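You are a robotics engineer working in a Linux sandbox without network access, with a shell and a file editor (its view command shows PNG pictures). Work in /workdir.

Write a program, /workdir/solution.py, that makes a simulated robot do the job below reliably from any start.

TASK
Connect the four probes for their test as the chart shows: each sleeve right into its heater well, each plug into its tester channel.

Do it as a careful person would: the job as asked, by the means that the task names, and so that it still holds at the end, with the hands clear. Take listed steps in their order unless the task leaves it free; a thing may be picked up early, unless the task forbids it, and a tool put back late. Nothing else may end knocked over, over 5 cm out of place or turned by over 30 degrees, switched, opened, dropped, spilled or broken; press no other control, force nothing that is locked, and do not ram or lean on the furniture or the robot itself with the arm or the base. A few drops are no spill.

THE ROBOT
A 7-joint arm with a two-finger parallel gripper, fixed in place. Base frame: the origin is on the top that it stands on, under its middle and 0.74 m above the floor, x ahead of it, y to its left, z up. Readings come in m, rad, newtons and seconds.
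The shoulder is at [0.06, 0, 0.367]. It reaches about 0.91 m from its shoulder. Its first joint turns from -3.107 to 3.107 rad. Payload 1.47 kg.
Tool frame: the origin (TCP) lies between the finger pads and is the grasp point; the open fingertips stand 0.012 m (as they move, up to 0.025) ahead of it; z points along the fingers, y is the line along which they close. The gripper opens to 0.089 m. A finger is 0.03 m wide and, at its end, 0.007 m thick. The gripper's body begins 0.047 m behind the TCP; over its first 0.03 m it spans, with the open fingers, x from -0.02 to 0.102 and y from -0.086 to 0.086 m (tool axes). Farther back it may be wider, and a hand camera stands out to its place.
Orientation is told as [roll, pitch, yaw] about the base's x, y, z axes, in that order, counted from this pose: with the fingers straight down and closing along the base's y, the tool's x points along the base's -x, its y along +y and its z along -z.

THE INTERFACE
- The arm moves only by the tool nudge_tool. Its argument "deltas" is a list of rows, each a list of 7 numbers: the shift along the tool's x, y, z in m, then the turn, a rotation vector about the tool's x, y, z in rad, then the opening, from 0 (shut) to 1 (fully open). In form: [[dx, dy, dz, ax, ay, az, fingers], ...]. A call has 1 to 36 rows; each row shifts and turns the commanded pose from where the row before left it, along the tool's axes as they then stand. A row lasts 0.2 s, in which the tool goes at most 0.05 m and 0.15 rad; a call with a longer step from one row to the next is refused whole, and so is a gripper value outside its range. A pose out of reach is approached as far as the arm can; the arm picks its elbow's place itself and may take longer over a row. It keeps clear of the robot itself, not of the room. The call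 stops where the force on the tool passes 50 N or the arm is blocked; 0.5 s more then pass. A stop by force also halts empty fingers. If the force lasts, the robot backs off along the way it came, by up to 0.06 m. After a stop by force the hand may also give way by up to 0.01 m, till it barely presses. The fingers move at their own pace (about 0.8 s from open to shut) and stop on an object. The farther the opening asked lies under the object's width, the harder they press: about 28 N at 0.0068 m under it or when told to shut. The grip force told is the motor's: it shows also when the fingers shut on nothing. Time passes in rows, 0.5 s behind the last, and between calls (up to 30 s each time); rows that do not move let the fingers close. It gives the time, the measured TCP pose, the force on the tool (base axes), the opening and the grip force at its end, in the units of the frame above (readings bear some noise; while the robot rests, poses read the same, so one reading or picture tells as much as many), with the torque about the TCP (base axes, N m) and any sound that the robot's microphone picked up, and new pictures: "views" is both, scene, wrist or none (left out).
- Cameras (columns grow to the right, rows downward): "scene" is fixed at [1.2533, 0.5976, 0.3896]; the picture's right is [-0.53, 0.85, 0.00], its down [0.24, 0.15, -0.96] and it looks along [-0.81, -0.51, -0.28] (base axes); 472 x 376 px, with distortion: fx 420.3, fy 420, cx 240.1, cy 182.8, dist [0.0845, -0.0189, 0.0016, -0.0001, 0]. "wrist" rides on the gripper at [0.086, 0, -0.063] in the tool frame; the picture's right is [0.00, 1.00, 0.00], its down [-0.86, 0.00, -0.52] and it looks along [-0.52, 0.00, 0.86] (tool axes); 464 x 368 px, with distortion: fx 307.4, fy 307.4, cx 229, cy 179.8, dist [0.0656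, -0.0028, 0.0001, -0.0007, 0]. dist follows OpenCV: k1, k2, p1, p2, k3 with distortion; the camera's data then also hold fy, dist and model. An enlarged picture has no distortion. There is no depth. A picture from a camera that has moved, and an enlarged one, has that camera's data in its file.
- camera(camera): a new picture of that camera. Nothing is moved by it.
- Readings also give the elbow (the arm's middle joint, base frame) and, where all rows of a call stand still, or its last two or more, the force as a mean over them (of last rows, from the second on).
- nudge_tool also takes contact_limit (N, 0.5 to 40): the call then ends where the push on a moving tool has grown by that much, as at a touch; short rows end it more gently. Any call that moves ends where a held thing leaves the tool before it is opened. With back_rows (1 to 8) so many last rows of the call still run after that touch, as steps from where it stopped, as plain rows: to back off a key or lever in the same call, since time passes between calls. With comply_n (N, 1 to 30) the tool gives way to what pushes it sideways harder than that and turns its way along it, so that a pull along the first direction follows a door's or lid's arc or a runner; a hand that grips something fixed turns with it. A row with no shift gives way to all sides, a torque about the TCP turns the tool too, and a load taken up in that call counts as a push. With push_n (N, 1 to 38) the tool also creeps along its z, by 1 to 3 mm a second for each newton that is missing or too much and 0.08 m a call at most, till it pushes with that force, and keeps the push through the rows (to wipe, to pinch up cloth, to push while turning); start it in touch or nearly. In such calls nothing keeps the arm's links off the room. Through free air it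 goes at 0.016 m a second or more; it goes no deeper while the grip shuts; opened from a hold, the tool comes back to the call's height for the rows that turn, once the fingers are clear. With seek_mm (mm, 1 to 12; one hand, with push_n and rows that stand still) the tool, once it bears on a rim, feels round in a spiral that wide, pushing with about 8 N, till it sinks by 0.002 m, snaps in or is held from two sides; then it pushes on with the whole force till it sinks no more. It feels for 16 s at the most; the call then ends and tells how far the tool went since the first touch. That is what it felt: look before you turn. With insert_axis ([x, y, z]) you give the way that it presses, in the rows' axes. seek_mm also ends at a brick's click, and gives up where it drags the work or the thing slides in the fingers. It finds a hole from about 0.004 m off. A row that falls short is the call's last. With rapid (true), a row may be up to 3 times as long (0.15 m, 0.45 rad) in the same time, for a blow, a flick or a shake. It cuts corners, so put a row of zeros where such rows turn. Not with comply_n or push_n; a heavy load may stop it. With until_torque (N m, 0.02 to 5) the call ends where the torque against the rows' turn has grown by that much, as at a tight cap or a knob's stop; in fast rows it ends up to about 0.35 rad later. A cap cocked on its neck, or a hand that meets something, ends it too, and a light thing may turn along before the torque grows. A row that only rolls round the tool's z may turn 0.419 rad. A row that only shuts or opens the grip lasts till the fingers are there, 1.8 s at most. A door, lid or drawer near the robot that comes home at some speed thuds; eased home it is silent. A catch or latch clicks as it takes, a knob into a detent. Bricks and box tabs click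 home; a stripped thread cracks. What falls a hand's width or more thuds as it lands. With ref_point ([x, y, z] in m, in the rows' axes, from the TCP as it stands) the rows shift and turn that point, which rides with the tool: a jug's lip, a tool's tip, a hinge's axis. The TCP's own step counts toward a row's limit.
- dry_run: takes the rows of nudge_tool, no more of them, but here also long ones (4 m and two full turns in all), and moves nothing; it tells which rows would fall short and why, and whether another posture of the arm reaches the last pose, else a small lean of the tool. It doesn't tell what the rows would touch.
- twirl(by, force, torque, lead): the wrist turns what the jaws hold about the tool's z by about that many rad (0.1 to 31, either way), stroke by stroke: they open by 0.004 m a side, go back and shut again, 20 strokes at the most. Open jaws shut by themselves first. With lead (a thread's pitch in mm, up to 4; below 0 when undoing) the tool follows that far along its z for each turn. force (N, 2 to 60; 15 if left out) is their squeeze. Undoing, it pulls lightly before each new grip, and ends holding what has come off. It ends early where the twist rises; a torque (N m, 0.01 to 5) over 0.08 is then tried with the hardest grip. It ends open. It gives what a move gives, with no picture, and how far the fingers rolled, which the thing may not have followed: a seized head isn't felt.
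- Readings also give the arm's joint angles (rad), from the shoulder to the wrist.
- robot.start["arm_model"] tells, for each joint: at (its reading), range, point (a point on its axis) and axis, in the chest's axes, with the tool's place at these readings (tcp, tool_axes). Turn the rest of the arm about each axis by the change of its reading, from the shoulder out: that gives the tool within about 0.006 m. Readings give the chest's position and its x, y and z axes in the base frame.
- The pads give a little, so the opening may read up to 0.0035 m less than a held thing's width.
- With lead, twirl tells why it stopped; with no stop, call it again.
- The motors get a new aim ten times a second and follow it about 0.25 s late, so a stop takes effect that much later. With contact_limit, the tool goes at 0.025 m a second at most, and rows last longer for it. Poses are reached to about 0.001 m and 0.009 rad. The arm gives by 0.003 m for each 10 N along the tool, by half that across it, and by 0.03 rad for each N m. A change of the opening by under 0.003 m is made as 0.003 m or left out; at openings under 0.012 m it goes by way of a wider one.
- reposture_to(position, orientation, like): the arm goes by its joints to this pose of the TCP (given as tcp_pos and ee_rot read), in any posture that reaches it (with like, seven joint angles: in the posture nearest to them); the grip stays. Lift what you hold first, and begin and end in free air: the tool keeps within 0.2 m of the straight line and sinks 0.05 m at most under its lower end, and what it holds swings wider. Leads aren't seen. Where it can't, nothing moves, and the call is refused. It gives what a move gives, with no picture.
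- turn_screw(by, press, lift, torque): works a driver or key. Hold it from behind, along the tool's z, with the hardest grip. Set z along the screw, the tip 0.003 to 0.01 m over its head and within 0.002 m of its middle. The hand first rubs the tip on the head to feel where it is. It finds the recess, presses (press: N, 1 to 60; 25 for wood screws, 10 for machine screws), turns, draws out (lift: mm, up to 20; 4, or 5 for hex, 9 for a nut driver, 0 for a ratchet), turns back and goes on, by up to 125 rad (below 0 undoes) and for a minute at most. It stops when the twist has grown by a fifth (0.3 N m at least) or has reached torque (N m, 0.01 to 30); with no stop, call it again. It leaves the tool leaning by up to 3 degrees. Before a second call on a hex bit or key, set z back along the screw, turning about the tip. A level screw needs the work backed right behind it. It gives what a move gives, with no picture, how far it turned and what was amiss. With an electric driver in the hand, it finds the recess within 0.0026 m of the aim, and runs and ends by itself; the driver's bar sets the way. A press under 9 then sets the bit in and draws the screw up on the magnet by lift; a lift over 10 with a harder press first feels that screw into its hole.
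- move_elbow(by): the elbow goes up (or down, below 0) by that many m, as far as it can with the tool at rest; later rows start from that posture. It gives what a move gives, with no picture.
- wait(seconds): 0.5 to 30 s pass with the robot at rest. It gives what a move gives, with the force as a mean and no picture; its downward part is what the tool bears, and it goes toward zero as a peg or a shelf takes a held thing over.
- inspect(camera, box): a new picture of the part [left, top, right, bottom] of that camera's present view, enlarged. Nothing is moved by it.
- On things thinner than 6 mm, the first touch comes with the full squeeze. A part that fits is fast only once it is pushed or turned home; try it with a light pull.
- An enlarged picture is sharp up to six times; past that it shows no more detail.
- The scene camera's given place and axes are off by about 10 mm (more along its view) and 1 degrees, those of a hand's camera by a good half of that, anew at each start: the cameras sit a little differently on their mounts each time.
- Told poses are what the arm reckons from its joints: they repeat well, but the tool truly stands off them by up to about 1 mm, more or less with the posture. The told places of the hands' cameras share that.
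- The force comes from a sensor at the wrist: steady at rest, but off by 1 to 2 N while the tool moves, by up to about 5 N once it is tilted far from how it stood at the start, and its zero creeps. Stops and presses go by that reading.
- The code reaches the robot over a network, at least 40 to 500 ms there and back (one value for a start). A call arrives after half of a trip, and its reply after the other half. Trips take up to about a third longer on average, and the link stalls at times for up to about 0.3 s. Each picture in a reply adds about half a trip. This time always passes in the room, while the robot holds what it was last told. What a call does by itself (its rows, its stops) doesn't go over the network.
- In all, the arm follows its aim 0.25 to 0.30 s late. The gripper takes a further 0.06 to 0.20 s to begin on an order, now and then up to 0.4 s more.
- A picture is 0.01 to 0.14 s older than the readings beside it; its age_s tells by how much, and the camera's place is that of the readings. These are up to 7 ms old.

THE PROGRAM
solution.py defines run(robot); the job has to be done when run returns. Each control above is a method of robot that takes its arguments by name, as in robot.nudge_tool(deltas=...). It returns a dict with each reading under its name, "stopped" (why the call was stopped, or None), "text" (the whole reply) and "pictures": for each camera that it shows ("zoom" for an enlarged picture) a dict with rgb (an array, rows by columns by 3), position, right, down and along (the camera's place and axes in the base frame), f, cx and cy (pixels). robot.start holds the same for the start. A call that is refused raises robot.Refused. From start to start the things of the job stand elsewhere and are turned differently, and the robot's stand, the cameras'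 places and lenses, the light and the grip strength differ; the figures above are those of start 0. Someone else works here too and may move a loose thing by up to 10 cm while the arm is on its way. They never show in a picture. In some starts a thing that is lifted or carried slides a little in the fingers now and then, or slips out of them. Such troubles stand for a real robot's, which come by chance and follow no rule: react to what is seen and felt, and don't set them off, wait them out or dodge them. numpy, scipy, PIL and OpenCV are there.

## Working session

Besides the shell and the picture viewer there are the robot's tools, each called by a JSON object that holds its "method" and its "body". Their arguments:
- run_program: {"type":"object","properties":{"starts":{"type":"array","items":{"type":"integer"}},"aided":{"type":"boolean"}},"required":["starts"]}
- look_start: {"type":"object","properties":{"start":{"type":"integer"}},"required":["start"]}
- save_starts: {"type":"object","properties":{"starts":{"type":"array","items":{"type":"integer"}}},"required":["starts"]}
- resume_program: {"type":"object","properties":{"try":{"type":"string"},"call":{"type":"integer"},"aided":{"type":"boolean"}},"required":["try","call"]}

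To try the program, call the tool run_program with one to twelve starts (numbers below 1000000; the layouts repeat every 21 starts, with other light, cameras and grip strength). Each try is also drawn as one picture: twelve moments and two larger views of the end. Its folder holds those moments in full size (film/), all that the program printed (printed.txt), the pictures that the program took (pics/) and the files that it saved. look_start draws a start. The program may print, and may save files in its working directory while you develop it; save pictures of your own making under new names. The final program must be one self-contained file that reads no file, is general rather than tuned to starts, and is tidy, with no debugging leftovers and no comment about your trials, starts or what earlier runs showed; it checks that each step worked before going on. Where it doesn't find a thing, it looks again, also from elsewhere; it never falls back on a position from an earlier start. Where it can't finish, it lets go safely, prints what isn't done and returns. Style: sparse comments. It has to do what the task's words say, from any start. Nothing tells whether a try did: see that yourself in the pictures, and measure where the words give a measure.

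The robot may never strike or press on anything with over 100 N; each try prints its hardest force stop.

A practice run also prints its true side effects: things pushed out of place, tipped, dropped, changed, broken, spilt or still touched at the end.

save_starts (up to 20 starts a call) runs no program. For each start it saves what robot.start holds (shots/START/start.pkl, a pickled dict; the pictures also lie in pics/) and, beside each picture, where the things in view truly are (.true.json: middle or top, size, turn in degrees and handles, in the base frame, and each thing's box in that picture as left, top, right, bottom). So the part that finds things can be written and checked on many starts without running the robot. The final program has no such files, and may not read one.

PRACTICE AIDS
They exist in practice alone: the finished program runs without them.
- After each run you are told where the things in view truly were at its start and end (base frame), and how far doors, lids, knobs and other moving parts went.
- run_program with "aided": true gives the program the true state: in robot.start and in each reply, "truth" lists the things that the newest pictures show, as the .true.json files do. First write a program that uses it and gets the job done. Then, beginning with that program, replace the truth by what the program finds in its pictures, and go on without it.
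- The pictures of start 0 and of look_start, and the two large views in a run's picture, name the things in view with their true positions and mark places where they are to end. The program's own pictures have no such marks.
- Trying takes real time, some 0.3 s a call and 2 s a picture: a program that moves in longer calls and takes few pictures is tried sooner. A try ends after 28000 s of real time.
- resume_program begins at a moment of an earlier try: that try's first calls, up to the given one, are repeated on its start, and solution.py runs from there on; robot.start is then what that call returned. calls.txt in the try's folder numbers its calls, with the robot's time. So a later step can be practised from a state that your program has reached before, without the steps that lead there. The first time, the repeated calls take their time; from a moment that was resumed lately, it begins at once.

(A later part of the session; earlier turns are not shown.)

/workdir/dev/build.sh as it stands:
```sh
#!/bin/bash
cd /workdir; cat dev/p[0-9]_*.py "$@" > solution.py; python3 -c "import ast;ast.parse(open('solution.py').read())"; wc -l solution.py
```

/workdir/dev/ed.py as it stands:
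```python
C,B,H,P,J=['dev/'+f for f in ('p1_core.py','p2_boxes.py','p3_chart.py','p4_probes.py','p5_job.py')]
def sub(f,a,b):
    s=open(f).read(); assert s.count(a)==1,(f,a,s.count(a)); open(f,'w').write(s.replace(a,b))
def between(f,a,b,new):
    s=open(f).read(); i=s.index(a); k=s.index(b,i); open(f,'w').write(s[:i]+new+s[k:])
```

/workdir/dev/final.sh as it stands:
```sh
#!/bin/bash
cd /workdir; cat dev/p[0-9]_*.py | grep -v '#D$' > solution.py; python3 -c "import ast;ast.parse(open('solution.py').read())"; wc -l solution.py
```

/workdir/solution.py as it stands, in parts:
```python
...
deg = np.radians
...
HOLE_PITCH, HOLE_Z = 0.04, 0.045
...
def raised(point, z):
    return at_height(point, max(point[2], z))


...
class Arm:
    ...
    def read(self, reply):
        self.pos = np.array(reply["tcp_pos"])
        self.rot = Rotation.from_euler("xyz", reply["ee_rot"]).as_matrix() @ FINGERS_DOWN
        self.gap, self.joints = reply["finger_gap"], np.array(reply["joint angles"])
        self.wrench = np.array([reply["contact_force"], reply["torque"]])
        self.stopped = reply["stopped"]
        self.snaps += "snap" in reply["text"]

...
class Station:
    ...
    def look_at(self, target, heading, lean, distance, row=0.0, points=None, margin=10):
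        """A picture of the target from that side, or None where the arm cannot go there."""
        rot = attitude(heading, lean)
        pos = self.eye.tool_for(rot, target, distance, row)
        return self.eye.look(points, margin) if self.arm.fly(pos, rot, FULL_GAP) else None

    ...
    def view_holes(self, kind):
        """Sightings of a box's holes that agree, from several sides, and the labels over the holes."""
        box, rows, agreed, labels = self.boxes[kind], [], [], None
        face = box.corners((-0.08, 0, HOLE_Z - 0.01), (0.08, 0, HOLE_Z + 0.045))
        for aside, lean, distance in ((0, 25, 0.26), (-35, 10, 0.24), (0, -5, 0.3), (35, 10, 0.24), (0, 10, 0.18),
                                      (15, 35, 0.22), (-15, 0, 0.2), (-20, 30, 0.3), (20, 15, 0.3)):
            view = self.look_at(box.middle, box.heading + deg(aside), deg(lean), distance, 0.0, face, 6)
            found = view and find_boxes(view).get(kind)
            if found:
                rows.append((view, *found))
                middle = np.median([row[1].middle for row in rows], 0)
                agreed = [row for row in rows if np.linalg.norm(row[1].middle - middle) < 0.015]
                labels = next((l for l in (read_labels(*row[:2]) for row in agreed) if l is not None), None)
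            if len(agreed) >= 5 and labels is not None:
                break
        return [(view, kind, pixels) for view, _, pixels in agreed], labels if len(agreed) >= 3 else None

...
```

```bash
cd /workdir && python3 dev/boxtest.py 1 | cut -c1-110 | awk '{print}' | sort -k1,1 | python3 -c "
import sys,re
for l in sys.stdin:
    m=re.findall(r'\((\d+), (\d+), (\d+)\)',l)
    if len(m)<2 or min(int(a[0]) for a in m)<5 or max(int(a[2]) for a in m)>11 or float(l.split('] ')[1].split()[0])>0.3: print(l.strip())
"; sed -n 183,720p dev/p5_job.py
```

```text
032_start226 [(7, 7, 12), (6, 6, 10)] 0.14 [ -2. -15.   9.   4.   7. -25.] [array([-0.1, -0. , -0.4]), array([
032_start228 [(7, 7, 12), (6, 6, 11)] 0.11 [ -6.   2.  -7.   4.  -7. -18.] [array([ 0.,  0., -0.]), array([-0.
032_start229 [(7, 7, 12), (6, 6, 12)] 0.13 [ -1.   1.  -6.  -4.  -7. -21.] [array([-0. , -0.1, -0.1]), array([
032_start231 [(6, 6, 9), (6, 5, 40)] 7.61 [  7. -33.   5.   0.   5.   3.] [array([-0. ,  0.4, -0. ]), array([
032_start235 [(7, 7, 14), (6, 6, 13)] 0.1 [-25.  -6.  -8. -11.   8.  24.] [array([-0.1, -0.1, -0. ]), array([
032_start236 [(6, 6, 12), (6, 6, 11)] 0.19 [ -3. -17.  -8.  -7.   4.  23.] [array([ 0. ,  0. , -0.1]), array([
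033_start252 [(8, 8, 6), (4, 4, 7)] 0.11 [  9.   8.  -2.  -7.   3. -11.] [array([-0.9,  0.3, -0.3]), array([-0
034_start215 [(8, 8, 14), (5, 5, 14)] 0.11 [-3. -4.  3.  4.  8. 25.] [array([-0.6,  0.6, -0.1]), array([-0.5,
034_start5019 [(6, 6, 14), (7, 7, 15)] 0.17 [  8. -15.   6.  16. -12.  16.] [array([-0.4,  1.1, -0.6]), array(
    def handle_grips(self, end, sight, flips=(0, 1)):
        """Yields (grip, whether the end can go to its hole in that grip), the best first."""
        others = np.vstack([spots for colour, spots in sight.spots.items() if colour != end.colour])
        own = sight.spots[end.colour]
        leads = np.vstack([others, own[flat(own, end.front, end.heading)[1] > 0.012]])
        along, across = flat(others, end.middle, end.heading)
        over = others[(along < 0.014) & (across < 0.004)]
        metal, (along, across) = METAL_LENGTH[end.kind], flat(others, end.tip, end.heading)
        covered = along[(across < 0.003) & (along < metal + 0.004) & (apart(others, end.front) < metal)].max(initial=0)
        bodies, options = sight.bodies_beside(end), []
        skews, rolls, backs = deg([0, -10, 10, -20, 20]), deg([0, -10, 10, -18, 18]), (GRIP_BACK, 0.031, 0.003)
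        for skew, flip, roll, back, slack in itertools.product(skews, flips, rolls, backs, (0.014, 0.007)):
            heading, point = end.heading + skew + np.pi * flip, end.at(-back)
            opening = 2 * HANDLE_HALF + slack + HANDLE_LENGTH * abs(np.sin(skew)) + 0.005 * abs(roll)
            aside = point + level(heading + np.pi / 2) * np.tan(roll) * point[2]

            def meets(points, margin):
                along, across = flat(points, aside, heading)
                return ((along < FINGER_HALF + margin) & (across < opening / 2 + FINGER_THICK + margin)).any()

            if meets(over, 0.002) or meets(bodies, 0.0015):
                continue
            floor = 0.0048 if meets(leads, 0.001) else 0.0012 - 0.003 * abs(roll)
            rot = attitude(heading, 0 if flip else LEAN + np.clip(end.pitch, 0, 0.3), roll)
            pos = grip_pose(point, rot, opening, floor)
            depth = FINGERTIP - np.linalg.norm(pos - point)
            if depth > -0.0015:
                fit = not flip and back == GRIP_BACK and depth > 0.0015 and abs(roll) < deg(12)
                cost = abs(skew) + abs(roll) + (0.014 - slack) * 10 + (floor > 0.002) * 0.3 + (not fit) * 1.5
                options.append((cost, Grip(pos, rot, opening, point, heading - np.pi * flip, back, covered), fit, flip))
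        for _, grip, fit, flip in sorted(options, key=lambda option: option[0]):
            joints = self.allows(grip.pos, grip.rot, grip.opening)
            if joints is not None and (flip or joints[6] < 2.3):
                facing = wrap(self.arm.chain.bearing(grip.pos) - np.pi - self.bench.heading)
                yield grip, fit and abs(joints[6] - facing) < deg(165)

    def lead_grip(self, key, sight, near=None):
        """A grip on a free stretch of the lead that lies on the table, as near to that end as can be, or None."""
        points, end, other = sight.leads[key[0]], self.loose.get(key, [None])[0], self.partner(key)
        good = np.ones(len(points), bool) if near is None else apart(points, near) < 0.07
        for point in self.missed[-3:]:
            good &= apart(points, point) > 0.025
        if other and (other.colour, other.kind) in self.placed:
            good &= apart(points, other.front) > 0.14
        if not good.any():
            return None
        origin = end.front if end else other.front if other else points[0]
        behind = apart(points, origin) if end else LEAD_LENGTH + 0.07 - apart(points, origin)
        others = np.vstack([spots for colour, spots in sight.spots.items() if colour != key[0]])
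        rank = np.abs(behind - 0.06) + self.random.uniform(0, 0.02 * self.setbacks[key] + 1e-4, len(points))
        for i in np.flatnonzero(good)[np.argsort(rank[good])][::2]:
            stretch = points[apart(points, points[i]) < 0.014]
            point = stretch.mean(0)
            way = np.linalg.svd(stretch - point, full_matrices=False)[2][0]
            way *= np.sign(way @ (origin - point if end else point - origin)) or 1
            heading = np.arctan2(way[1], way[0])
            own = sight.spots[key[0]]
            along, across = flat(np.vstack([others, own[flat(own, point, heading)[1] > 0.0065]]), point, heading)
            if len(stretch) < 15 or ((along < FINGER_HALF + 0.002) & (across < 0.017)).any():
                continue
            for flip in (0, 1):
                pos, rot = at_height(point, FINGERTIP - 0.001), attitude(heading + np.pi * flip)
                joints = self.allows(pos, rot, 0.022 if near is None else 0.016)
                if joints is not None and abs(joints[6]) < 2.4:
                    return Grip(pos, rot, 0.016, point, heading, behind[i])
        return None

    def partner(self, key):
        """The other end of the same probe, if it is known."""
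        other = key[0], other_kind(key[1])
        return self.home(other) if other in self.placed else self.loose.get(other, [None])[0]

    def landing(self, key, grip, towed):
        """(Cost, tool pose) for laying the gripped probe down with its end free, in reach and turned right, or None.

        An end at the point towed, far along the lead, is also drawn some way toward the grip.
        """
        busy = [s.spots[colour] for s in self.sights for colour in COLOURS if colour != key[0]]
        busy += [e.at(np.linspace(0, METAL_LENGTH[e.kind], 5)) for k, (e, _) in self.loose.items() if k[0] != key[0]]
        busy = cKDTree(np.vstack(busy + [[[9, 9, 9]]])[:, :2])
        other, chain = self.partner(key), self.arm.chain
        right, out, spin = (v.ravel() for v in np.meshgrid(
            np.arange(-0.4, 0.4, 0.015), np.arange(0.1, 0.26, 0.015), deg(np.arange(-90, 91, 15))))
        fronts = at_height(self.bench.middle, 0) + np.outer(right, self.bench.right) - np.outer(out, self.bench.inward)
        ways = np.array([level(grip.heading + s) for s in spin])
        ahead = min(grip.behind, 0.12)
        points = fronts - ways * ahead
        line = fronts[:, None] + ways[:, None] * np.linspace(-0.05, 0.02, 8)[:, None]
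        room = busy.query(line[..., :2])[0].min(1)
        travel = apart(points, grip.point)
        sideways = np.abs(np.cross(ways, points - grip.point)[:, 2])
        cost = (travel + 0.06 * np.abs(spin) + 8 * np.maximum(0.03 + 0.05 * ahead - room, 0)
                + 4 * ahead * (sideways + ahead * np.abs(spin)))
        if towed is not None:
            distance = apart(grip.point, towed)
            cost += 3 * np.maximum(min(distance - 0.12, 0.08) + distance - apart(points, towed), 0)
            cost += 2 * np.maximum(0.15 - self.bench.local(points)[:, 1], 0) * (distance > 0.15)
        cost += self.random.uniform(0, 0.05 * self.setbacks[key] + 1e-4, len(cost))
        good = (apart(fronts, chain.points[0]) < 0.69) & (fronts[:, 0] > 0.22) & (travel + 0.05 * np.abs(spin) > 0.03)
        good &= np.abs(self.bench.local(points)[:, 1] - 0.17) < 0.1
        if other:
            span = apart(points, other.at(-0.09))
            cost += 0.15 * (1 - (ways * (points - other.at(-0.09))).sum(1) / span)
            if (other.colour, other.kind) in self.placed:
                good &= span < LEAD_LENGTH - 0.06 - grip.behind
        bearing = chain.bearing(points.T)
        last = wrap(bearing - np.pi - grip.heading - spin)
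        good &= (last > -2.85) & (last < 1.0)
        good &= np.abs(chain.solve(grip.pos, grip.rot)[6] + bearing - chain.bearing(grip.pos) - spin) < 2.9
        cost += 0.1 * np.maximum(np.abs(last + 1.0) - 1.55, 0)
        for i in np.flatnonzero(good)[np.argsort(cost[good])][:400]:
            twist = turn(spin[i] * UP)
            pos, rot = at_height(points[i], grip.point[2]) + twist @ (grip.pos - grip.point), twist @ grip.rot
            again = at_height(fronts[i] - ways[i] * GRIP_BACK, 0.028)
            poses = (again, attitude(grip.heading + spin[i], LEAN), 0.04), (pos, rot, 0.025)
            if all(self.allows(*pose) is not None for pose in poses):
                say("  landing", fronts[i], np.degrees([grip.heading + spin[i], spin[i]]), "room", room[i], "behind", grip.behind) #D
                return cost[i] + 0.5 * abs(rot[2, 1]), (pos, rot)
        return None

    def hover(self, grip):
        if not self.arm.fly(grip.pos + HOVER * UP, grip.rot, grip.opening):
            raise Setback("the arm did not get there")

    def close(self, grip, least, most):
        """Comes down on a grip and shuts the fingers on something of about the right width."""
        arm = self.arm
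        arm.move(grip.pos + 0.025 * UP, grip.rot, grip.opening, contact_limit=8, step=0.005, rest=1)
        if not arm.stopped:
            arm.move(grip.pos, grip.rot, contact_limit=4, step=0.002)
        say("  down", (arm.pos - grip.pos) * 1000, arm.stopped and arm.stopped[:30], arm.wrench[0]) #D
        if np.linalg.norm(arm.pos - grip.pos) > 0.0055:
            raise Setback("something is in the fingers' way")
        arm.move(opening=0, rest=3)
        say("  gap", arm.gap) #D
        if not least < arm.gap < most:
            arm.move(opening=grip.opening, rest=2)
            raise Setback("the fingers did not close on it")

    def carry(self, pos, rot, limit=6, **options):
        """Moves what is held, gently, and sees that it still is; tells whether it got there."""
        gap = self.arm.gap
        there = self.arm.sweep(pos, rot, **{"step": 0.01, "contact_limit": limit, **options})
        if not there: say("  short", (self.arm.pos - pos) * 1000, self.arm.wrench[0], self.arm.stopped and self.arm.stopped[:60]) #D
        if self.arm.gap < 0.6 * gap:
            say("  LOST", gap, self.arm.gap, self.arm.pos, self.arm.stopped) #D
            raise Setback("it slipped out of the fingers")
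        return there

    def uncover(self, grip):
        """Draws a gripped end back from under a lead, which would else be lifted with it."""
        pos = self.arm.aim + 0.001 * UP - (grip.covered + 0.012) * level(grip.heading)
        if grip.covered and self.allows(pos, grip.rot, self.arm.gap) is not None:
            say("  uncover", round(grip.covered, 3)) #D
            self.carry(pos, self.arm.aim_rot, 5)

    def bring_over(self, pos, rot):
        """Lifts what is held and takes it over pos, turning it only well clear of the boxes."""
        here, facing = at_height(self.arm.aim, CARRY), self.arm.aim_rot
        near, far = self.clear_of_boxes(here, 0.09), self.clear_of_boxes(at_height(pos, CARRY), 0.09)
        for place, frame in ((here, facing), (near, facing), (far, rot), (at_height(pos, CARRY), rot)):
            way = place - self.arm.aim
            moves = np.linalg.norm(way) > 0.003 or np.linalg.norm(turn_of(frame @ self.arm.rot.T)) > 0.03
            if moves and not self.carry(place, frame):
                self.arm.move(self.arm.aim - way * min(0.5, 0.012 / (np.linalg.norm(way) + 1e-6)), step=0.006)
                raise Setback("its lead is caught")

    def lay(self, pos, rot):
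        self.bring_over(pos, rot)
        self.carry(pos + 0.002 * UP, rot, 4, step=0.004)
        self.arm.move(opening=max(0.022, self.arm.gap + 0.008), rest=2)

    def let_go(self):
        """Sets down what is held, opens and rises."""
        arm = self.arm
        if arm.opening == 0:
            if arm.gap > 0.0015:
                arm.move(self.clear_of_boxes(arm.aim, 0.08), contact_limit=10)
                arm.move(at_height(arm.aim, 0.028), contact_limit=4, step=0.004)
            arm.move(opening=max(0.022, arm.gap + 0.008), rest=2)
        arm.move(raised(arm.aim, CRUISE), step=0.02)

    def shift(self, key, grips, width, towed=None):
        """Lays a probe's end somewhere better in one of the grips; tells whether there was a place for it."""
        plans = [(*plan, grip) for grip in grips if (plan := self.landing(key, grip, towed))]
        if not plans:
            return False
        _, place, grip = min(plans, key=lambda plan: plan[0])
        say("  shift", place[0], np.degrees(heading_of(grip.rot)).round(), grip.behind, grip.rot[2, 1].round(2), grip.pos[2].round(4)) #D
        self.hover(grip)
        self.close(grip, *width)
        self.uncover(grip)
        self.lay(*place)
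        return True

    def take(self, end, sight, grip):
        """Grips an end by its handle; gives the grip, the end as it is held, and the picture that shows it so."""
        arm = self.arm
        self.hover(grip)
        near = self.eye.look(end.at(np.array([-0.05, 0.05])) + [[0, 0, -0.006], [0, 0, 0.04]], 12)
        end = lying_end(sight.view, near, end)
        if end.match < 0.3:
            raise Setback("it is no longer where it was")
        grip = next((g for g, fit in self.handle_grips(end, sight) if fit), None)
        if grip is None:
            raise Setback("it cannot be taken as it lies")
        self.close(grip, 0.011, HANDLE_GAP[1])
        ahead = np.array([GRIP_BACK - 0.045, GRIP_BACK + METAL_LENGTH[end.kind] + 0.04])
        view = self.eye.look(grip.point + np.outer(ahead, level(grip.heading)), 3)
        held = gripped_end(near, view, end, arm)
        tag("grip", held); say("  grip", (held.middle - end.middle) @ held.frame * 1000, np.degrees(held.pitch).round(1), round(held.match, 2)) #D
        return grip, held, view

    def poise(self, key, axis, tip):
        """Tool axes that point the held end at its hole; axis and tip are in the tool's axes."""
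        home, lean = self.home(key), np.arctan2(axis[2], -axis[0])
        for extra, roll in itertools.product(deg([0, 2, 4]), deg([0, 8, -8, 16, -16])):
            rot = attitude(home.heading, lean + extra, roll)
            pos = home.tip - rot @ tip
            ways = (0.01 * level(self.arm.chain.bearing(pos)), CARRY * UP / 2 - 0.07 * home.frame[:, 0])
            clear = self.clearance(pos, rot, 0.014, key) > 0.0008
            if clear and all(self.arm.chain.solve(pos + way, rot) is not None for way in ways):
                return rot
        raise Setback("it cannot go into its hole as it is held")

    def present(self, key, grip, held, view):
        """Brings a held end before its hole; gives the tool's axes, the tip in these axes, and the hole."""
        arm, home = self.arm, self.home(key)
< truncated lines 238-254 >
...d.pitch - expected.pitch) < 0.05 and np.linalg.norm(held.tip - expected.tip) < 0.003:
                return self.poise(key, axis, tip), tip, hole_seen(view, home)
        raise Setback("it keeps sliding in the fingers")

    def feed(self, key, rot, tip, hole, unloaded):
        """Pushes a held end on in short steps, yielding sideways so that it does not bind; gives how deep it got."""
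        arm, inward, snaps = self.arm, self.home(key).frame[:, 0], self.arm.snaps
        for _ in range(60):
            force, torque = arm.wrench - unloaded
            push, depth = -force @ inward, (arm.pos + arm.rot @ tip - hole) @ inward
            missing = METAL_LENGTH[key[1]] - depth
            lever = arm.rot @ tip - inward * depth / 2
            moment = torque - np.cross(lever, force)
            moment -= np.clip(moment, -0.06, 0.06)
            trace(f"{depth*1000:.1f}:{push:.0f}", (arm.pos + arm.rot @ tip - hole) * 1000, force, torque - np.cross(lever, force), turn_of(arm.rot @ rot.T) * 1000, arm.snaps - snaps, arm.gap, arm.stopped) #D
            enough = 8 if depth < 0.004 else 12 if arm.snaps > snaps else 28 if missing > 0.001 else 22
            if push > enough or missing < -0.005 or arm.gap < 0.008 or arm.stopped:
                break
            rot = turn(np.clip(0.08 * moment, -0.015, 0.015)) @ rot
            step = 0.002 if depth < 0.004 else 0.003 if push > 3 else 0.004
            arm.give(step * inward + 0.0002 * (force + push * inward), turn_of(rot @ arm.rot.T) / 2, lever)
        say("  feed", (arm.pos + arm.rot @ tip - hole)[[0, 2]] * 1000, "snap" if arm.snaps > snaps else "NOSNAP", arm.stopped or "") #D
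        for _ in range(8):
            force = arm.wrench[0] - unloaded[0]
            if np.linalg.norm(force) < 2.5:
                break
            arm.give(0.0003 * force + 0.0002 * (force @ inward) * inward)
        return depth

    def insert(self, key, rot, tip, hole):
        """Puts a held end into its hole, feeling for it where it does not enter at once."""
        arm, inward = self.arm, self.home(key).frame[:, 0]
        for attempt, lower in enumerate((0, 0, 0.002, -0.002)):
            self.carry(hole - 0.003 * inward - lower * UP - rot @ tip, rot, 15, step=0.005, rest=1)
            self.carry(hole - 0.002 * inward - lower * UP - rot @ tip, rot, 15, rest=1)
            unloaded = arm.wrench
            if attempt:
                self.carry(arm.aim, rot, None, push_n=9, seek_mm=4, insert_axis=(rot.T @ inward).tolist(), rest=2)
                say("  seek", (arm.pos + arm.rot @ tip - hole) * 1000, arm.stopped and arm.stopped[:70]) #D
                arm.give(-0.001 * inward)
            if self.feed(key, rot, tip, hole, unloaded) > 0.005:
                return
            self.eye.look(np.array([arm.pos + arm.rot @ tip - 0.08 * inward, hole + 0.012 * UP]), 3); tag("jam") #D
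            self.carry(arm.aim - 0.008 * inward, arm.aim_rot, 20)
        raise Setback("it would not go into its hole")

    def release(self):
        self.arm.move(opening=self.arm.gap + 0.008, rest=2)
        self.arm.move(self.arm.aim - 0.003 * self.bench.inward)

    def connect(self, key, end, sight):
        grip, fit = next(self.handle_grips(end, sight), (None, False)) if end else (None, False)
        if not fit or not self.due(key):
            return False
        taken = self.take(end, sight, grip)
        source = self.arm.pos, self.arm.rot
        try:
            self.insert(key, *self.present(key, *taken))
        except Setback:
            if self.arm.gap > 0.008:
                self.lay(*source)
            raise
        self.placed.add(key)
        self.release()
        return True

    def press_home(self, key):
        """Grips an end that stands out of its hole and pushes it on."""
        arm, end, home = self.arm, self.proud[key], self.home(key)
        rot = self.poise(key, *(attitude(0, LEAN).T @ v for v in (
            level(0), level(0) * (METAL_LENGTH[key[1]] + GRIP_BACK) + attitude(0, LEAN)[:, 2] * GRIP_REACH)))
        point = end.at(-GRIP_BACK)
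        grip = Grip(point - rot[:, 2] * GRIP_REACH, rot, 0.026)
        self.hover(grip)
        unloaded = arm.wrench
        self.close(grip, 0.011, HANDLE_GAP[1])
        self.feed(key, rot, arm.rot.T @ (end.tip - arm.pos), home.front, unloaded)
        self.release()

    def check(self, kind):
        """Looks which ends stick in a box, and which of them are not right in."""
        box, keys = self.boxes[kind], [key for key in self.wiring if key[1] == kind]
        row = box.corners((-0.07, 0, HOLE_Z - 0.01), (0.07, 0.07, HOLE_Z + 0.01))
        found = {}
        for aside, lean in ((0, 8), (-25, 0), (25, 15), (-50, 10)):
            view = self.look_at(box.at(0, 0.02, HOLE_Z), box.heading + deg(aside), deg(lean), 0.22, 0.0, row, 6)
            for key in keys:
                if view and key not in found:
                    found.update({key: end for end in [end_in_hole(view, self.home(key))] if end})
            if view and all(key in found for key in keys if key in self.placed):
                break
        self.placed = self.placed - set(keys) | set(found)
        self.proud = {key: end for key, end in {**self.proud, **found}.items()
                      if key in self.placed and self.boxes[key[1]].local(end.front)[1] > 0.0012}

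    def close_look(self, key):
        """An end as seen from above and that sight, if it lies in reach."""
        end = self.loose.get(key, [None])[0]
        sight = end and apart(end.middle, self.arm.chain.points[0]) < 0.76 and self.look_down(end.middle)
        if not sight:
            return None, None
        near = [e for e in sight.ends if e.colour == key[0] and apart(e.middle, end.middle) < 0.06]
        if not near:
            if self.setbacks[key] % 2 == 0:
                raise Setback("it is no longer where it was")
            return self.loose[key]
        end = min(near, key=lambda e: e.kind != key[1])
        if end.kind != key[1] and self.partner(key):
            end = fit_end([sight.view], End(*key, end.front, end.frame), LYING)
        grip, fit = next(self.handle_grips(end, sight), (None, False)); say("  above", key, end.kind, end.front[:2] * 1000, round(np.degrees(end.heading)), round(end.match, 2), grip and (grip.pos[2].round(4), round(grip.opening, 3), grip.behind, np.degrees(wrap(grip.heading - end.heading)).round(), grip.rot[2, 1].round(2)), fit) #D
        return end, sight

    def due(self, key):
        """A probe's sleeve goes in before its plug, unless that keeps failing."""
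        sleeve = key[0], "sleeve"
        return key == sleeve or sleeve in self.placed or self.setbacks[sleeve] > 8

    def shift_handle(self, key, end, sight, towed=None):
        best = [next(self.handle_grips(end, sight, [flip]), None) for flip in (0, 1) if end]
        return self.shift(key, [grip for grip, _ in filter(None, best)], HANDLE_GAP, towed)

    def shift_lead(self, key, *_):
        grip = min(filter(None, (self.lead_grip(key, s) for s in self.sights)), key=lambda g: g.behind, default=None)
        sight = grip and self.look_down(grip.point)
        grip = sight and self.lead_grip(key, sight, grip.point)
        if not grip:
            return False
        say("  lead", grip.point, np.degrees(grip.heading).round(), grip.behind.round(3)) #D
        towed = self.loose[key][0].front if key in self.loose else grip.point + 0.2 * level(grip.heading)
        try:
            return self.shift(key, [grip], LEAD_GAP, towed)
        except Setback:
            self.missed.append(grip.point)
            raise

    def tow(self, key, *_):
        """Draws an end nearer by the probe's other end."""
        end, sight = self.close_look((key[0], other_kind(key[1])))
        if not end:
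            return False
        towed = self.loose[key][0].front if key in self.loose else end.at(-0.2)
        return self.shift_handle((key[0], end.kind), end, sight, towed)

    def strokes(self, end, sight):
        """Yields (position, axes, way) for fingertips set behind a handle or on it, the best first."""
        bodies, options = sight.bodies_beside(end), []
        busy = np.vstack([spots for colour, spots in sight.spots.items() if colour != end.colour] + [[[9, 9, 9]]])
        for heading, back, lean, flip in itertools.product(
                self.bench.heading + deg(np.arange(0, 360, 30)), (0.027, 0.012, 0.007, 0.002, -0.003, -0.008, -0.012),
                deg([4, 8]), (0, 1)):
            way, rot = -level(heading), attitude(heading + np.pi * flip, 0 if flip else lean)
            tip = at_height(end.middle - back * way, 0 if back > 0.02 else 2 * HANDLE_HALF)
            goal, askew = end.middle + 0.045 * way, abs(np.cos(heading - end.heading))
            along, across = flat(bodies, tip, heading)
            out = self.bench.local(goal)[1]
            if askew < 0.75 and out < 0.255 and not ((along < 0.016) & (across < 0.008)).any():
                along, across = flat(bodies, goal, heading)
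                cost = (0.3 * askew - 10 * back + lean + 0.1 * flip + 20 * max(0.1 - out, 0)
                        + 10 * max(0.025 - apart(busy, goal).min(), 0) + ((along < 0.024) & (across < 0.019)).any())
                options.append((cost, tip - FINGERTIP * rot[:, 2], rot, way))
        for _, pos, rot, way in sorted(options, key=lambda option: option[0]):
            if all(self.allows(place, rot, 0) is not None for place in (pos, pos + STROKE * way)):
                yield pos, rot, way

    def rub(self, pos, way, unloaded):
        """Draws a handle along under the fingertips with a light, steady press."""
        arm = self.arm
        for _ in range(50):
            force, gone = arm.wrench[0] - unloaded, arm.pos - pos
            trace(f"{gone @ way * 1000:.0f},{gone[2] * 1000:.0f}:{force[2]:.0f}", gone * 1000, force) #D
            if gone @ way > STROKE - 0.002 or gone[2] < -0.005 or np.hypot(*force[:2]) > 3.8 or force[2] > 15:
                return
            arm.give(0.002 * way * (force[2] > 1.5) + np.clip(0.0002 * (force[2] - 3.5), -0.001, 0.001) * UP)
            if arm.stopped:
                return

    def stroke(self, _, end, sight):
        """Draws or pushes a handle aside with the shut fingertips, where there is no room to grip it."""
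        pos, rot, way = next(self.strokes(end, sight), [None] * 3) if end else [None] * 3
        if pos is None:
            return False
        arm = self.arm
        self.hover(Grip(pos, rot, 0))
        arm.move(pos + 0.02 * UP, contact_limit=6, step=0.005, rest=1)
        unloaded = arm.wrench[0]
        if not arm.stopped:
            arm.move(pos + 0.002 * UP, contact_limit=3, step=0.002, rest=1)
        say("  stroke", (pos + FINGERTIP * rot[:, 2] - end.middle) * 1000, way, "touch", (arm.pos - pos) * 1000) #D
        if arm.pos[2] - pos[2] > 0.016:
            raise Setback("something is in the fingers' way")
        if arm.pos[2] < FINGERTIP + HANDLE_HALF:
            arm.move(arm.aim + STROKE * way, contact_limit=4, step=0.004)
        else:
            self.rub(pos, way, unloaded)
        say("  stroked", (arm.pos - pos) * 1000, arm.wrench[0], arm.stopped) #D
        arm.move(arm.aim + 0.02 * UP, step=0.01)
        return True

    def advance(self, key):
        """Connects an end or else lays it better, by the first means that fits and has not been used too often."""
        end, sight = self.close_look(key)
        key = (key[0], end.kind) if end else key
        hemmed = end and self.bench.local(end.middle)[1] < HEMMED
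        ranks = {self.connect: 0, self.shift_handle: 1.5, self.shift_lead: 3.2, self.tow: 4.1,
                 self.stroke: 1.6 if hemmed else 4.7}
        for means in sorted(ranks, key=lambda m: ranks[m] + self.used[key, m]):
            before = self.used[key, means]
            self.used[key, means] += 1 if means == self.connect else 2
            if means(key, end, sight):
                self.used[key, means] = before + 1
                self.stuck.clear()
                return
            self.used[key, means] = before
        self.stuck.add(key)
        raise Setback("no part of the probe can be gripped")

    def urgency(self, key):
        """Lower for the ends to take first: those close to the boxes, which connected leads would hang over."""
        begun = any(k[0] == key[0] for k in self.placed)
        ready = key in self.loose and next(self.handle_grips(*self.loose[key]), (None, False))[1] and self.due(key)
        cost = ((0.04 if ready else 0.15) * self.setbacks[key] - 0.35 * begun - 0.2 * (key == self.last)
                + 1.5 * (key in self.stuck))
        if key not in self.loose:
            return cost + 0.6 + 2 * (not self.due(key))
        right, out, _ = self.bench.local(self.loose[key][0].middle)
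        if out < HEMMED and (abs(right) < 0.25 or self.due(key)) and not ready:
            return cost - 1.0 + out
        nearest = min(self.bench.local(end.middle)[1] for k, (end, _) in self.loose.items() if k[0] == key[0])
        return cost + nearest + 0.04 * (not ready) + 2 * (not self.due(key))

    def step(self):
        """Brings one end nearer to being connected, and looks at the box afterward."""
        proud = [key for key in self.proud if self.setbacks[key] < 4 or len(self.placed) == len(self.wiring)]
        if not proud:
            self.survey()
        key = proud[0] if proud else min((key for key in self.wiring if key not in self.placed), key=self.urgency)
        say(f"== {self.arm.reply['time']:.0f}s", *key, self.setbacks[key], "PROUD" if proud else "", "call", CALLS[0]) #D
        before, failed = set(self.placed), False
        try:
            self.press_home(key) if proud else self.advance(key)
        except (Setback, self.arm.robot.Refused):
            say("  SETBACK", sys.exc_info()[1]) #D
            failed = True
        self.let_go()
        for kind in KINDS:
            if kind == key[1] and (failed or proud) or any(k[1] == kind for k in self.placed - before):
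                self.check(kind)
        self.setbacks[key] += failed or key == self.last and key in self.undone()
        self.last = key

    def undone(self):
        return [key for key in itertools.product(COLOURS, KINDS) if key not in self.placed or key in self.proud]

    def work(self):
        self.set_up()
        for _ in range(70):
            self.step()
            if not self.undone():
                for kind in KINDS:
                    self.check(kind)
                if not self.undone():
                    return
        raise Setback("too many steps went wrong")


def run(robot):
    job = Job(robot)
    try:
        job.work()
        outcome = "All four probes are connected as the chart shows."
    except (Setback, robot.Refused) as reason:
        outcome = f"Not done ({reason}). Not connected: {', '.join(' '.join(key) for key in job.undone())}."
    job.let_go()
    job.arm.move(raised(job.arm.aim, 0.25))
    print(outcome)
```

```bash
cd /workdir && python3 - <<'EOF'
exec(open('dev/ed.py').read())
sub(J,'''        for aside, lean, distance in ((0, 25, 0.26), (-35, 10, 0.24), (0, -5, 0.3), (35, 10, 0.24), (0, 10, 0.18),
                                      (15, 35, 0.22), (-15, 0, 0.2), (-20, 30, 0.3), (20, 15, 0.3)):
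            view = self.look_at(box.middle, box.heading + deg(aside), deg(lean), distance, 0.0, face, 6)
''','''        target = raised(box.middle, HOLE_Z)
        for aside, lean, distance in ((0, 25, 0.26), (-35, 10, 0.24), (0, -5, 0.3), (35, 10, 0.24), (0, 10, 0.19),
                                      (15, 35, 0.22), (-15, 0, 0.2), (-20, 30, 0.3), (20, 15, 0.3)):
            view = self.look_at(target, box.heading + deg(aside), deg(lean), distance, 0.0, face, 6)
''')
s=open(C).read(); open(C,'w').write(s.rstrip('\n')+'\n')
EOF
dev/final.sh; awk 'BEGIN{n=0} /^$/{n++; if(n>2) print NR; next} {n=0}' solution.py; awk 'length>120' solution.py; dev/build.sh dev/dbg2.py; cat dev/sum.sh dev/brief.py; sed -n 268,302p runs/035_start70014/calls.txt | tr '\n' ';'; grep -n -i "stop\|force" runs/035_start70014/calls.txt | head
```

```text
1445 solution.py
1529 solution.py
#!/bin/bash
# compact log of one run
grep -v "^  down\|^  gap\|  seat\|^  raw\|^  hole\|  near \|  grip \|  poise \|^rms\|^chart" $1/log.txt | sed 's/ [-0-9.:]* *[-0-9.: ]*  feed/ feed/; s/above ([^)]*)/above/; s/room \([0-9.]\{5\}\)[0-9]* behind \([0-9.]\{1,5\}\)[0-9]*/room \1 behind \2/' | cut -c1-${2:-170}
import sys,glob,re
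for r in sorted(glob.glob(sys.argv[1]+'_*'),key=lambda r:int(r.split('start')[1])):
    out=[]
    try: T=open(r+'/log.txt').read()
    except Exception: print(r,'no log'); continue
    for blk in T.split('== ')[1:]:
        h=blk.split(); k=h[1][0]+h[2][0]; ev=''
        if 'PROUD' in blk.split('\n')[0]: ev+='P'
        if '  stroke ' in blk: ev+='S'
        elif '  shift ' in blk: ev+='L' if '  lead ' in blk else 'T' if blk.count(' above ')>1 or (' above ' in blk and h[2] not in blk.split(' above ')[1][:22]) else 'H'
        for m in re.findall(r'feed \[.*?\] (snap|NOSNAP)',blk): ev+='+' if m=='snap' else '-'
        if 'seek' in blk: ev+='s'
        if blk.count('  poise ')>1: ev+='r'*(blk.count('  poise ')-1)
        if 'LOST' in blk: ev+='!LOST'
        if 'HEARD' in blk: ev+='!'+re.search(r'HEARD heard: (.*)',blk).group(1)[:12]
        if 'STOP' in blk: ev+='!STOP'
        m=re.search(r'SETBACK (.*)',blk)
        if m: ev+='('+' '.join(m.group(1).split()[-3:])+')'
        out.append(k+ev)
    print(r.split('start')[1]+':',' '.join(out),'|',' '.join(T.strip().split('\n')[-1].split()[:2]))
268 404.8 s camera;269 407.9 s nudge_tool;270 409.0 s nudge_tool;271 409.2 s inspect;272 411.6 s nudge_tool;273 412.9 s nudge_tool;274 415.4 s nudge_tool;275 418.3 s nudge_tool;276 419.5 s nudge_tool;277 420.6 s nudge_tool;278 421.7 s nudge_tool;279 422.9 s nudge_tool;280 424.0 s nudge_tool;281 425.1 s nudge_tool;282 426.6 s nudge_tool;283 427.8 s nudge_tool;284 428.9 s nudge_tool;285 430.0 s nudge_tool;286 431.2 s nudge_tool;287 432.3 s nudge_tool;288 433.4 s nudge_tool;289 434.6 s nudge_tool;290 435.7 s nudge_tool;291 436.9 s nudge_tool;292 438.0 s nudge_tool;293 439.2 s nudge_tool;294 440.3 s nudge_tool;295 442.1 s nudge_tool;296 444.0 s nudge_tool;297 445.9 s nudge_tool;298 447.1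 s nudge_tool;299 447.3 s camera;300 450.1 s nudge_tool;301 451.2 s nudge_tool;302 451.4 s camera;
```

{"method": "run_program", "body": {"starts": [70026,70014]}}

```text
start 70026: the program ran to its end; ended at 1053 s after 597 calls; force stops 1, the hardest at 50 N; side effects: none; picture: runs/037_start70026/film.png
truly, at the start (base frame, m): red probe lead middle [0.386, 0.198, 0.003]; red probe sleeve middle [0.612, 0.188, 0.007], turned 9.0 degrees; red jack plug middle [0.17, 0.205, 0.007], turned 145.0 degrees; blue probe lead middle [0.485, 0.429, 0.003]; blue probe sleeve middle [0.711, 0.432, 0.007], turned 1.0 degrees; blue jack plug middle [0.268, 0.427, 0.007], turned -174.0 degrees; green probe lead middle [0.603, 0.22, 0.003]; green probe sleeve middle [0.827, 0.255, 0.007], turned 22.0 degrees; green jack plug middle [0.389, 0.184, 0.007], turned -168.0 degrees; yellow probe lead middle [0.484, 0.353, 0.003]; yellow probe sleeve middle [0.709, 0.379, 0.007], turned 0.0 degrees; yellow jack plug middle [0.269, 0.327, 0.007], turned -168.0 degrees
truly, at the end (base frame, m): red probe lead middle [0.533, 0.244, 0.022]; red probe sleeve middle [0.68, 0.154, 0.045], turned 61.0 degrees; red jack plug middle [0.38, 0.163, 0.045], turned 92.0 degrees; blue probe lead middle [0.553, 0.273, 0.021]; blue probe sleeve middle [0.64, 0.154, 0.045], turned 121.0 degrees; blue jack plug middle [0.46, 0.163, 0.045], turned 74.0 degrees; green probe lead middle [0.472, 0.258, 0.021]; green probe sleeve middle [0.6, 0.154, 0.045], turned 87.0 degrees; green jack plug middle [0.34, 0.163, 0.045], turned 74.0 degrees; yellow probe lead middle [0.489, 0.275, 0.021]; yellow probe sleeve middle [0.56, 0.154, 0.045], turned 123.0 degrees;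 yellow jack plug middle [0.42, 0.163, 0.045], turned 85.0 degrees; test chart middle [0.463, -0.123, 0.173], turned -179.0 degrees
All four probes are connected as the chart shows.

start 70014: the program ran to its end; ended at 1007 s after 653 calls; force stops 0; side effects: none; picture: runs/037_start70014/film.png
truly, at the start (base frame, m): red probe lead middle [0.436, 0.138, 0.003]; red probe sleeve middle [0.655, 0.08, 0.007], turned 163.0 degrees; red jack plug middle [0.227, 0.193, 0.007], turned 141.0 degrees; blue probe lead middle [0.434, 0.207, 0.003]; blue probe sleeve middle [0.659, 0.183, 0.007], turned -6.0 degrees; blue jack plug middle [0.218, 0.23, 0.007], turned 179.0 degrees; green probe lead middle [0.576, 0.043, 0.003]; green probe sleeve middle [0.8, 0.012, 0.007], turned -2.0 degrees; green jack plug middle [0.361, 0.073, 0.007], turned 163.0 degrees; yellow probe lead middle [0.643, 0.079, 0.003]; yellow probe sleeve middle [0.862, 0.127, 0.007], turned 10.0 degrees; yellow jack plug middle [0.43, 0.039, 0.007], turned -171.0 degrees
truly, at the end (base frame, m): red probe lead middle [0.529, 0.094, 0.021]; red probe sleeve middle [0.68, 0.004, 0.045], turned 42.0 degrees; red jack plug middle [0.38, 0.013, 0.045], turned 78.0 degrees; blue probe lead middle [0.553, 0.124, 0.022]; blue probe sleeve middle [0.64, 0.004, 0.045], turned 69.0 degrees; blue jack plug middle [0.46, 0.013, 0.045], turned 86.0 degrees; green probe lead middle [0.48, 0.098, 0.021]; green probe sleeve middle [0.6, 0.004, 0.045], turned 28.0 degrees; green jack plug middle [0.34, 0.014, 0.045], turned 11.0 degrees; yellow probe lead middle [0.501, 0.119, 0.023]; yellow probe sleeve middle [0.56, 0.004, 0.045], turned 116.0 degrees; yellow jack plug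 middle [0.42, 0.013, 0.045], turned 47.0 degrees; test chart middle [0.579, -0.251, 0.173], turned 174.0 degrees
All four probes are connected as the chart shows.
```

```bash
cd /workdir && python3 dev/brief.py runs/037; cat dev/dbg2.py; grep -n -B12 -A8 "STOP" runs/037_start70026/log.txt | cut -c1-400
```

```text
70014: gsH ypS rsH rs+ rp+ gs+ gp+ ys+ ypH(close on it) ypS ypL ypS ypL yp+ bs+ bp+ | END 1006.5
70026: gpS!STOP rsH gpH rsH rs+ rpL rpH rp+ gs+ gp+ ys+ yp+ bsL bs+ bp+ | END 1053.1


import pickle, sys, time
np.set_printoptions(precision=3, suppress=True, linewidth=250, legacy="1.25")
LOG = open("log.txt", "w"); TRACE = open("trace.txt", "w"); PICS = []; TRUTH = [None]
def fmt(x):
    if isinstance(x, np.ndarray) and x.ndim == 1 and np.abs(x).max() > 0.9: return "[" + " ".join(f"{v:.1f}" for v in x) + "]"
    return x
def say(*a):
    print(*map(fmt, a), file=LOG, flush=True)
    if a[0].startswith("=="): print(*a, file=TRACE, flush=True)
def trace(short, *a):
    print(" " + short, end="", file=LOG); print(short, *map(fmt, a), file=TRACE, flush=True)
_look = Eye.look
def look(self, points=None, margin=10):
    v = _look(self, points, margin); arm = self.arm
    if not PICS or PICS[-1]["P"]["rgb"] is not v.rgb:
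        PICS.append(dict(P=dict(rgb=v.rgb, position=v.told_pos, right=v.told_axes[0], down=v.told_axes[1], along=v.told_axes[2], f=v.focal[0], fy=v.focal[1], cx=v.middle[0], cy=v.middle[1], dist=v.dist), p=arm.pos, R=arm.rot, q=arm.joints, gap=arm.gap, mount=v.mount.copy(), t=arm.reply["time"], truth=TRUTH[0], placed=set(JOB[0].placed)))
    return v
Eye.look = look
def tag(name, end=None):
    PICS[-1]["tag"] = name
    print(f" [{len(PICS)-1}]", end="", file=LOG)
    if end is not None:
        PICS[-1].setdefault("ends", []).append((end.colour, end.kind, end.front, end.frame))
        for t in (TRUTH[0] or []) if name != "seat" else []:
            if end.colour in t["name"] and end.kind in t["name"]:
                mid = end.at((METAL_LENGTH[end.kind] - HANDLE_LENGTH) / 2)
                print("<", fmt((np.array(t["centre"]) - mid) @ end.frame * 1000 + 1e-9), "tilt", t.get("tilt"), ">", end="", file=LOG)
_init = Job.__init__; JOB = []
def init(self, robot):
    _init(self, robot); JOB.append(self)
Job.__init__ = init
class Proxy:
    def __init__(self, robot): self.r = robot
    def __getattr__(self, n):
        f = getattr(self.r, n)
        if n not in ("camera", "inspect", "nudge_tool", "reposture_to"): return f
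        def g(**k):
            out = f(**k); CALLS[0] += 1
            if n in ("camera", "inspect"): TRUTH[0] = out.get("truth")
            for l in out["text"].splitlines():
                if l.startswith("heard") and "snap" not in l: say("  HEARD", l)
            if out.get("stopped") and "as much as was asked" not in out["stopped"] and "seek_mm" not in k: say("  STOP", CALLS[0], out["stopped"][:150])
            return out
        return g
CALLS = [0]
_run = run
def run(robot):
    t0 = time.time()
    try: _run(Proxy(robot))
    finally:
        j = JOB[0]; PICS[0]["boxes"] = {k: (b.middle, b.heading) for k, b in j.boxes.items()}; PICS[0]["wiring"] = j.wiring
        pickle.dump(PICS, open("log.pkl", "wb")); say("END", j.arm.reply["time"], len(PICS), "real", round(time.time() - t0), "cpu", round(time.process_time()), {k: v for k, v in j.setbacks.items() if v})
1-rms 0.12 10 [-0.003  0.008  0.004 -0.002  0.006 -0.02 ] [(array([0.399, 0.155, 0.045]), -1.5709), (array([0.619, 0.155, 0.045]), -1.5695)]
2-chart [0, 1, 2, 3, 2, 0, 3, 1]
3-chart None
4-chart None
5-chart [0, 1, 2, 3, 2, 0, 3, 1]
6- [16] [17]loose yp(260,171,-173) rs(609,34,-0) ys(706,222,5) bs(708,276,-2) gp(380,27,-169) gs(824,99,7) rp(161,50,179) bp(258,271,-180)
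7-== 81s green plug 0  call 59
8- [18]  above ('green', 'plug') plug [380.2 181.6] -168 0.8 None False
9-  stroke [0.0 -7.0 6.5] [-0.0 1.0 -0.0] touch [-0.6 -0.0 1.5]
10: -0,1:0 -0,2:0 0,0:0 0,0:0 0,-0:1 0,-0:3 1,-0:4 3,-0:3 5,-0:3 7,-0:3 9,-0:3 11,-0:4 13,-0:3 16,-0:4 17,-0:4 19,-0:4 21,-0:4 24,-0:3 25,-0:4 27,-0:4 30,-0:3 31,-0:4 33,-0:4 36,-0:4 37,-0:4 40,-0:3 41,-0:3 43,-0:4 45,-0:4 48,-0:3 50,-0:4 52,-0:4 54,-0:4 56,-0:4  STOP 100 stopped in row 2: the force on the tool passed its limit at 50 N (the readings are from after the stop); the commanded pose is 
11-  stroked [0.2 57.4 0.3] [-0.9 0.7 4.7] stopped in row 2: the force on the tool passed its limit at 50 N (the readings are from after the stop); the commanded pose is now the measured one
12- [19] [20]loose yp(260,171,-173) ys(705,225,9) bs(708,276,-2) gs(824,101,12) rs(600,33,-22) bp(258,271,-179) gp(376,82,-175) rp(168,49,-165)
13-== 154s red sleeve 0  call 109
14- [21]  above ('red', 'sleeve') sleeve [600.8 187.9] -23 0.79 (0.0314, 0.022, 0.031, 0.0, -0.31) False
15-  landing [0.564 0.27  0.   ] [-7.9 15.0] room 0.030710255370875697 behind 0.031
16-  shift [0.532 0.283 0.031] -23.0 0.031 -0.31 0.0314
17-  down [ 0.069  0.102 -0.364] None [-0.2  0.3  0.2]
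18-  gap 0.0139
```

```bash
cd /workdir && ls runs/037_start70026; grep -n -A14 "green plug" runs/037_start70014/log.txt | cut -c1-260 | tail -60; grep "^rms" runs/037*/log.txt
```

```text
calls.txt
film
film.png
log.pkl
log.txt
pics
printed.txt
solution.py
trace.txt
73- [50]  seat red plug [0.66  0.519 0.041] 0.71 1.0
74: [50]  seat green plug [0.435 0.314 0.032] 0.67 0.99
75- [51] [52]loose ys(782,119,3) yp(336,82,-178) bs(657,177,-11) bp(210,226,174)
76-== 499s yellow sleeve 0  call 327
77- [53]  above ('yellow', 'sleeve') sleeve [782.6 124.1] 1 0.78 (0.0281, 0.027, 0.02, 0.0, 0.0) True
78- [54]  near [782.5 124.3 7.7] [0.6 -1.5] 0.64 0.91
79-  down [-0.305 -0.391  0.072] None [ 0.4 -0.1  0. ]
80-  gap 0.0128
81- [55]  grip [-0.562  0.291 -0.   ] 0.0 0.49
82-  raw [ 0.621 -0.888 -0.899] 0.4 0.73 0.72
83- [56]  poise [ 0.619 -0.888 -0.542] 0.3 0.0131 [ 0.4 -0.2 -0.3]
84-  hole [-0.1 -0.   0.1] 0.21
85- -1.5:0 0.1:0 2.5:0 5.0:-0 7.5:0 11.7:2 13.2:5 18.7:2 19.7:6 20.4:8 21.1:11 21.5:13 29.3:5 32.9:7 34.9:8 35.0:11 35.0:16  feed [0.412 0.324] snap 
86- [57]  seat red sleeve [0.613 0.372 0.447] 0.77 1.0
87- [57]  seat green sleeve [ 0.661 -0.098  0.24 ] 0.69 1.0
88- [57]  seat yellow sleeve [0.482 0.181 0.134] 0.82 1.0
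--
98: [61]  seat green plug [ 0.605 -0.133 -0.037] 0.68 1.0
99- [62] [63]loose yp(332,53,-158) bs(657,177,-11) bp(210,226,174)
100-== 614s yellow plug 1  call 397
101- [64]  above ('yellow', 'plug') plug [332.6 58.3] -155 0.68 None False
102-  stroke [-0.0 8.0 6.5] [-0.0 1.0 -0.0] touch [0.4 0.7 3.1]
103- 1,3:0 1,3:-0 0,2:0 1,1:2 2,2:1 2,1:3 4,1:3 6,1:4 7,1:4 9,1:4 12,-0:-2 12,-1:-2 12,-2:-1 13,-2:1 13,-2:4 14,-2:5 16,-2:5 19,-2:2 19,-2:2 19,-2:4 21,-3:4 23,-3:0 23,-3:0 23,-3:4 25,-6:-2  stroked [0.3 24.9 -5.5] [ 0.2 -0.3  0. ] None
104- [65] [66]loose yp(316,48,-152) bp(210,226,174) bs(657,178,-7)
105-== 669s yellow plug 2  call 439
106- [67]  above ('yellow', 'plug') plug [327.7 60.0] -159 0.72 None False
107- [68]  lead [0.583 0.145 0.007] -176.0 0.281
108-  landing [0.429 0.166 0.   ] [-191.5 -15.0] room 0.02284377862526868 behind 0.28128024380825667
109-  shift [0.547 0.142 0.024] -176.0 0.28128024380825667 0.0 0.0245
110-  down [0.8 0.3 0.9] None [0.9 0.  0.8]
111-  gap 0.0029
112-  short [0.7 0.5 2.2] [0.3 0.3 0.9] stopped in row 16: the force on the tool changed by as much 
--
138: [82]  seat green plug [0.155 0.109 0.003] 0.52 0.99
139- [82]  seat yellow plug [0.547 0.133 0.119] 0.66 1.0
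140- [83] [84]loose bs(657,177,-11) bp(210,226,174)
141-== 864s blue sleeve 0  call 559
142- [85]  above ('blue', 'sleeve') sleeve [657.6 183.6] -9 0.82 (0.0281, 0.027, 0.02, 0.0, 0.0) True
143- [86]  near [657.6 184.0 6.9] [-8.8 -0.8] 0.6 1.0
144-  down [-0.054  0.42   0.072] None [ 0.3 -0.1  0.1]
145-  gap 0.0131
146- [87]  grip [0.3 1.2 -0.0] 0.0 0.56
147-  raw [-0.565 -0.692 -0.219] 0.0 0.67 0.72
148- [88]  poise [-0.565 -0.692 -0.18 ] -0.1 0.0131 [-0.1 -0.2  0. ]
149-  hole [ 0.2  0.  -0.1] 0.21
150- -2.1:0 -0.0:0 2.3:1 4.1:0 7.9:1 10.6:3 12.8:4 18.6:2 19.3:5 19.9:8 20.3:10 21.1:12 29.2:7 32.4:7 32.6:10 32.6:14  feed [ 0.171 -0.121] snap 
151- [89]  seat red sleeve [0.26  0.312 0.235] 0.77 1.0
152- [89]  seat blue sleeve [0.043 0.353 0.198] 0.57 0.81
--
168: [96]  seat green plug [-0.035  0.32   0.063] 0.52 0.99
169- [96]  seat yellow plug [0.43  0.22  0.092] 0.67 1.0
170- [97]  seat red sleeve [0.342 0.249 0.264] 0.77 1.0
171- [97]  seat blue sleeve [0.22  0.305 0.033] 0.56 0.81
172- [97]  seat green sleeve [0.38  0.043 0.176] 0.72 1.0
173- [97]  seat yellow sleeve [0.215 0.169 0.155] 0.82 1.0
174- [98]  seat red plug [0.668 0.686 0.03 ] 0.71 1.0
175- [98]  seat blue plug [0.434 0.578 0.085] 0.58 1.0
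176: [98]  seat green plug [0.039 0.347 0.061] 0.52 1.0
177- [98]  seat yellow plug [0.561 0.417 0.006] 0.67 1.0
178-END 1006.5 99 real 1161 cpu 39 {('yellow', 'plug'): 5}
runs/037_start70014/log.txt:rms 0.11 10 [ 0.008  0.002  0.005 -0.006  0.003  0.011] [(array([0.62 , 0.006, 0.045]), -1.5694), (array([0.4  , 0.006, 0.045]), -1.5703)]
runs/037_start70026/log.txt:rms 0.12 10 [-0.003  0.008  0.004 -0.002  0.006 -0.02 ] [(array([0.399, 0.155, 0.045]), -1.5709), (array([0.619, 0.155, 0.045]), -1.5695)]
```

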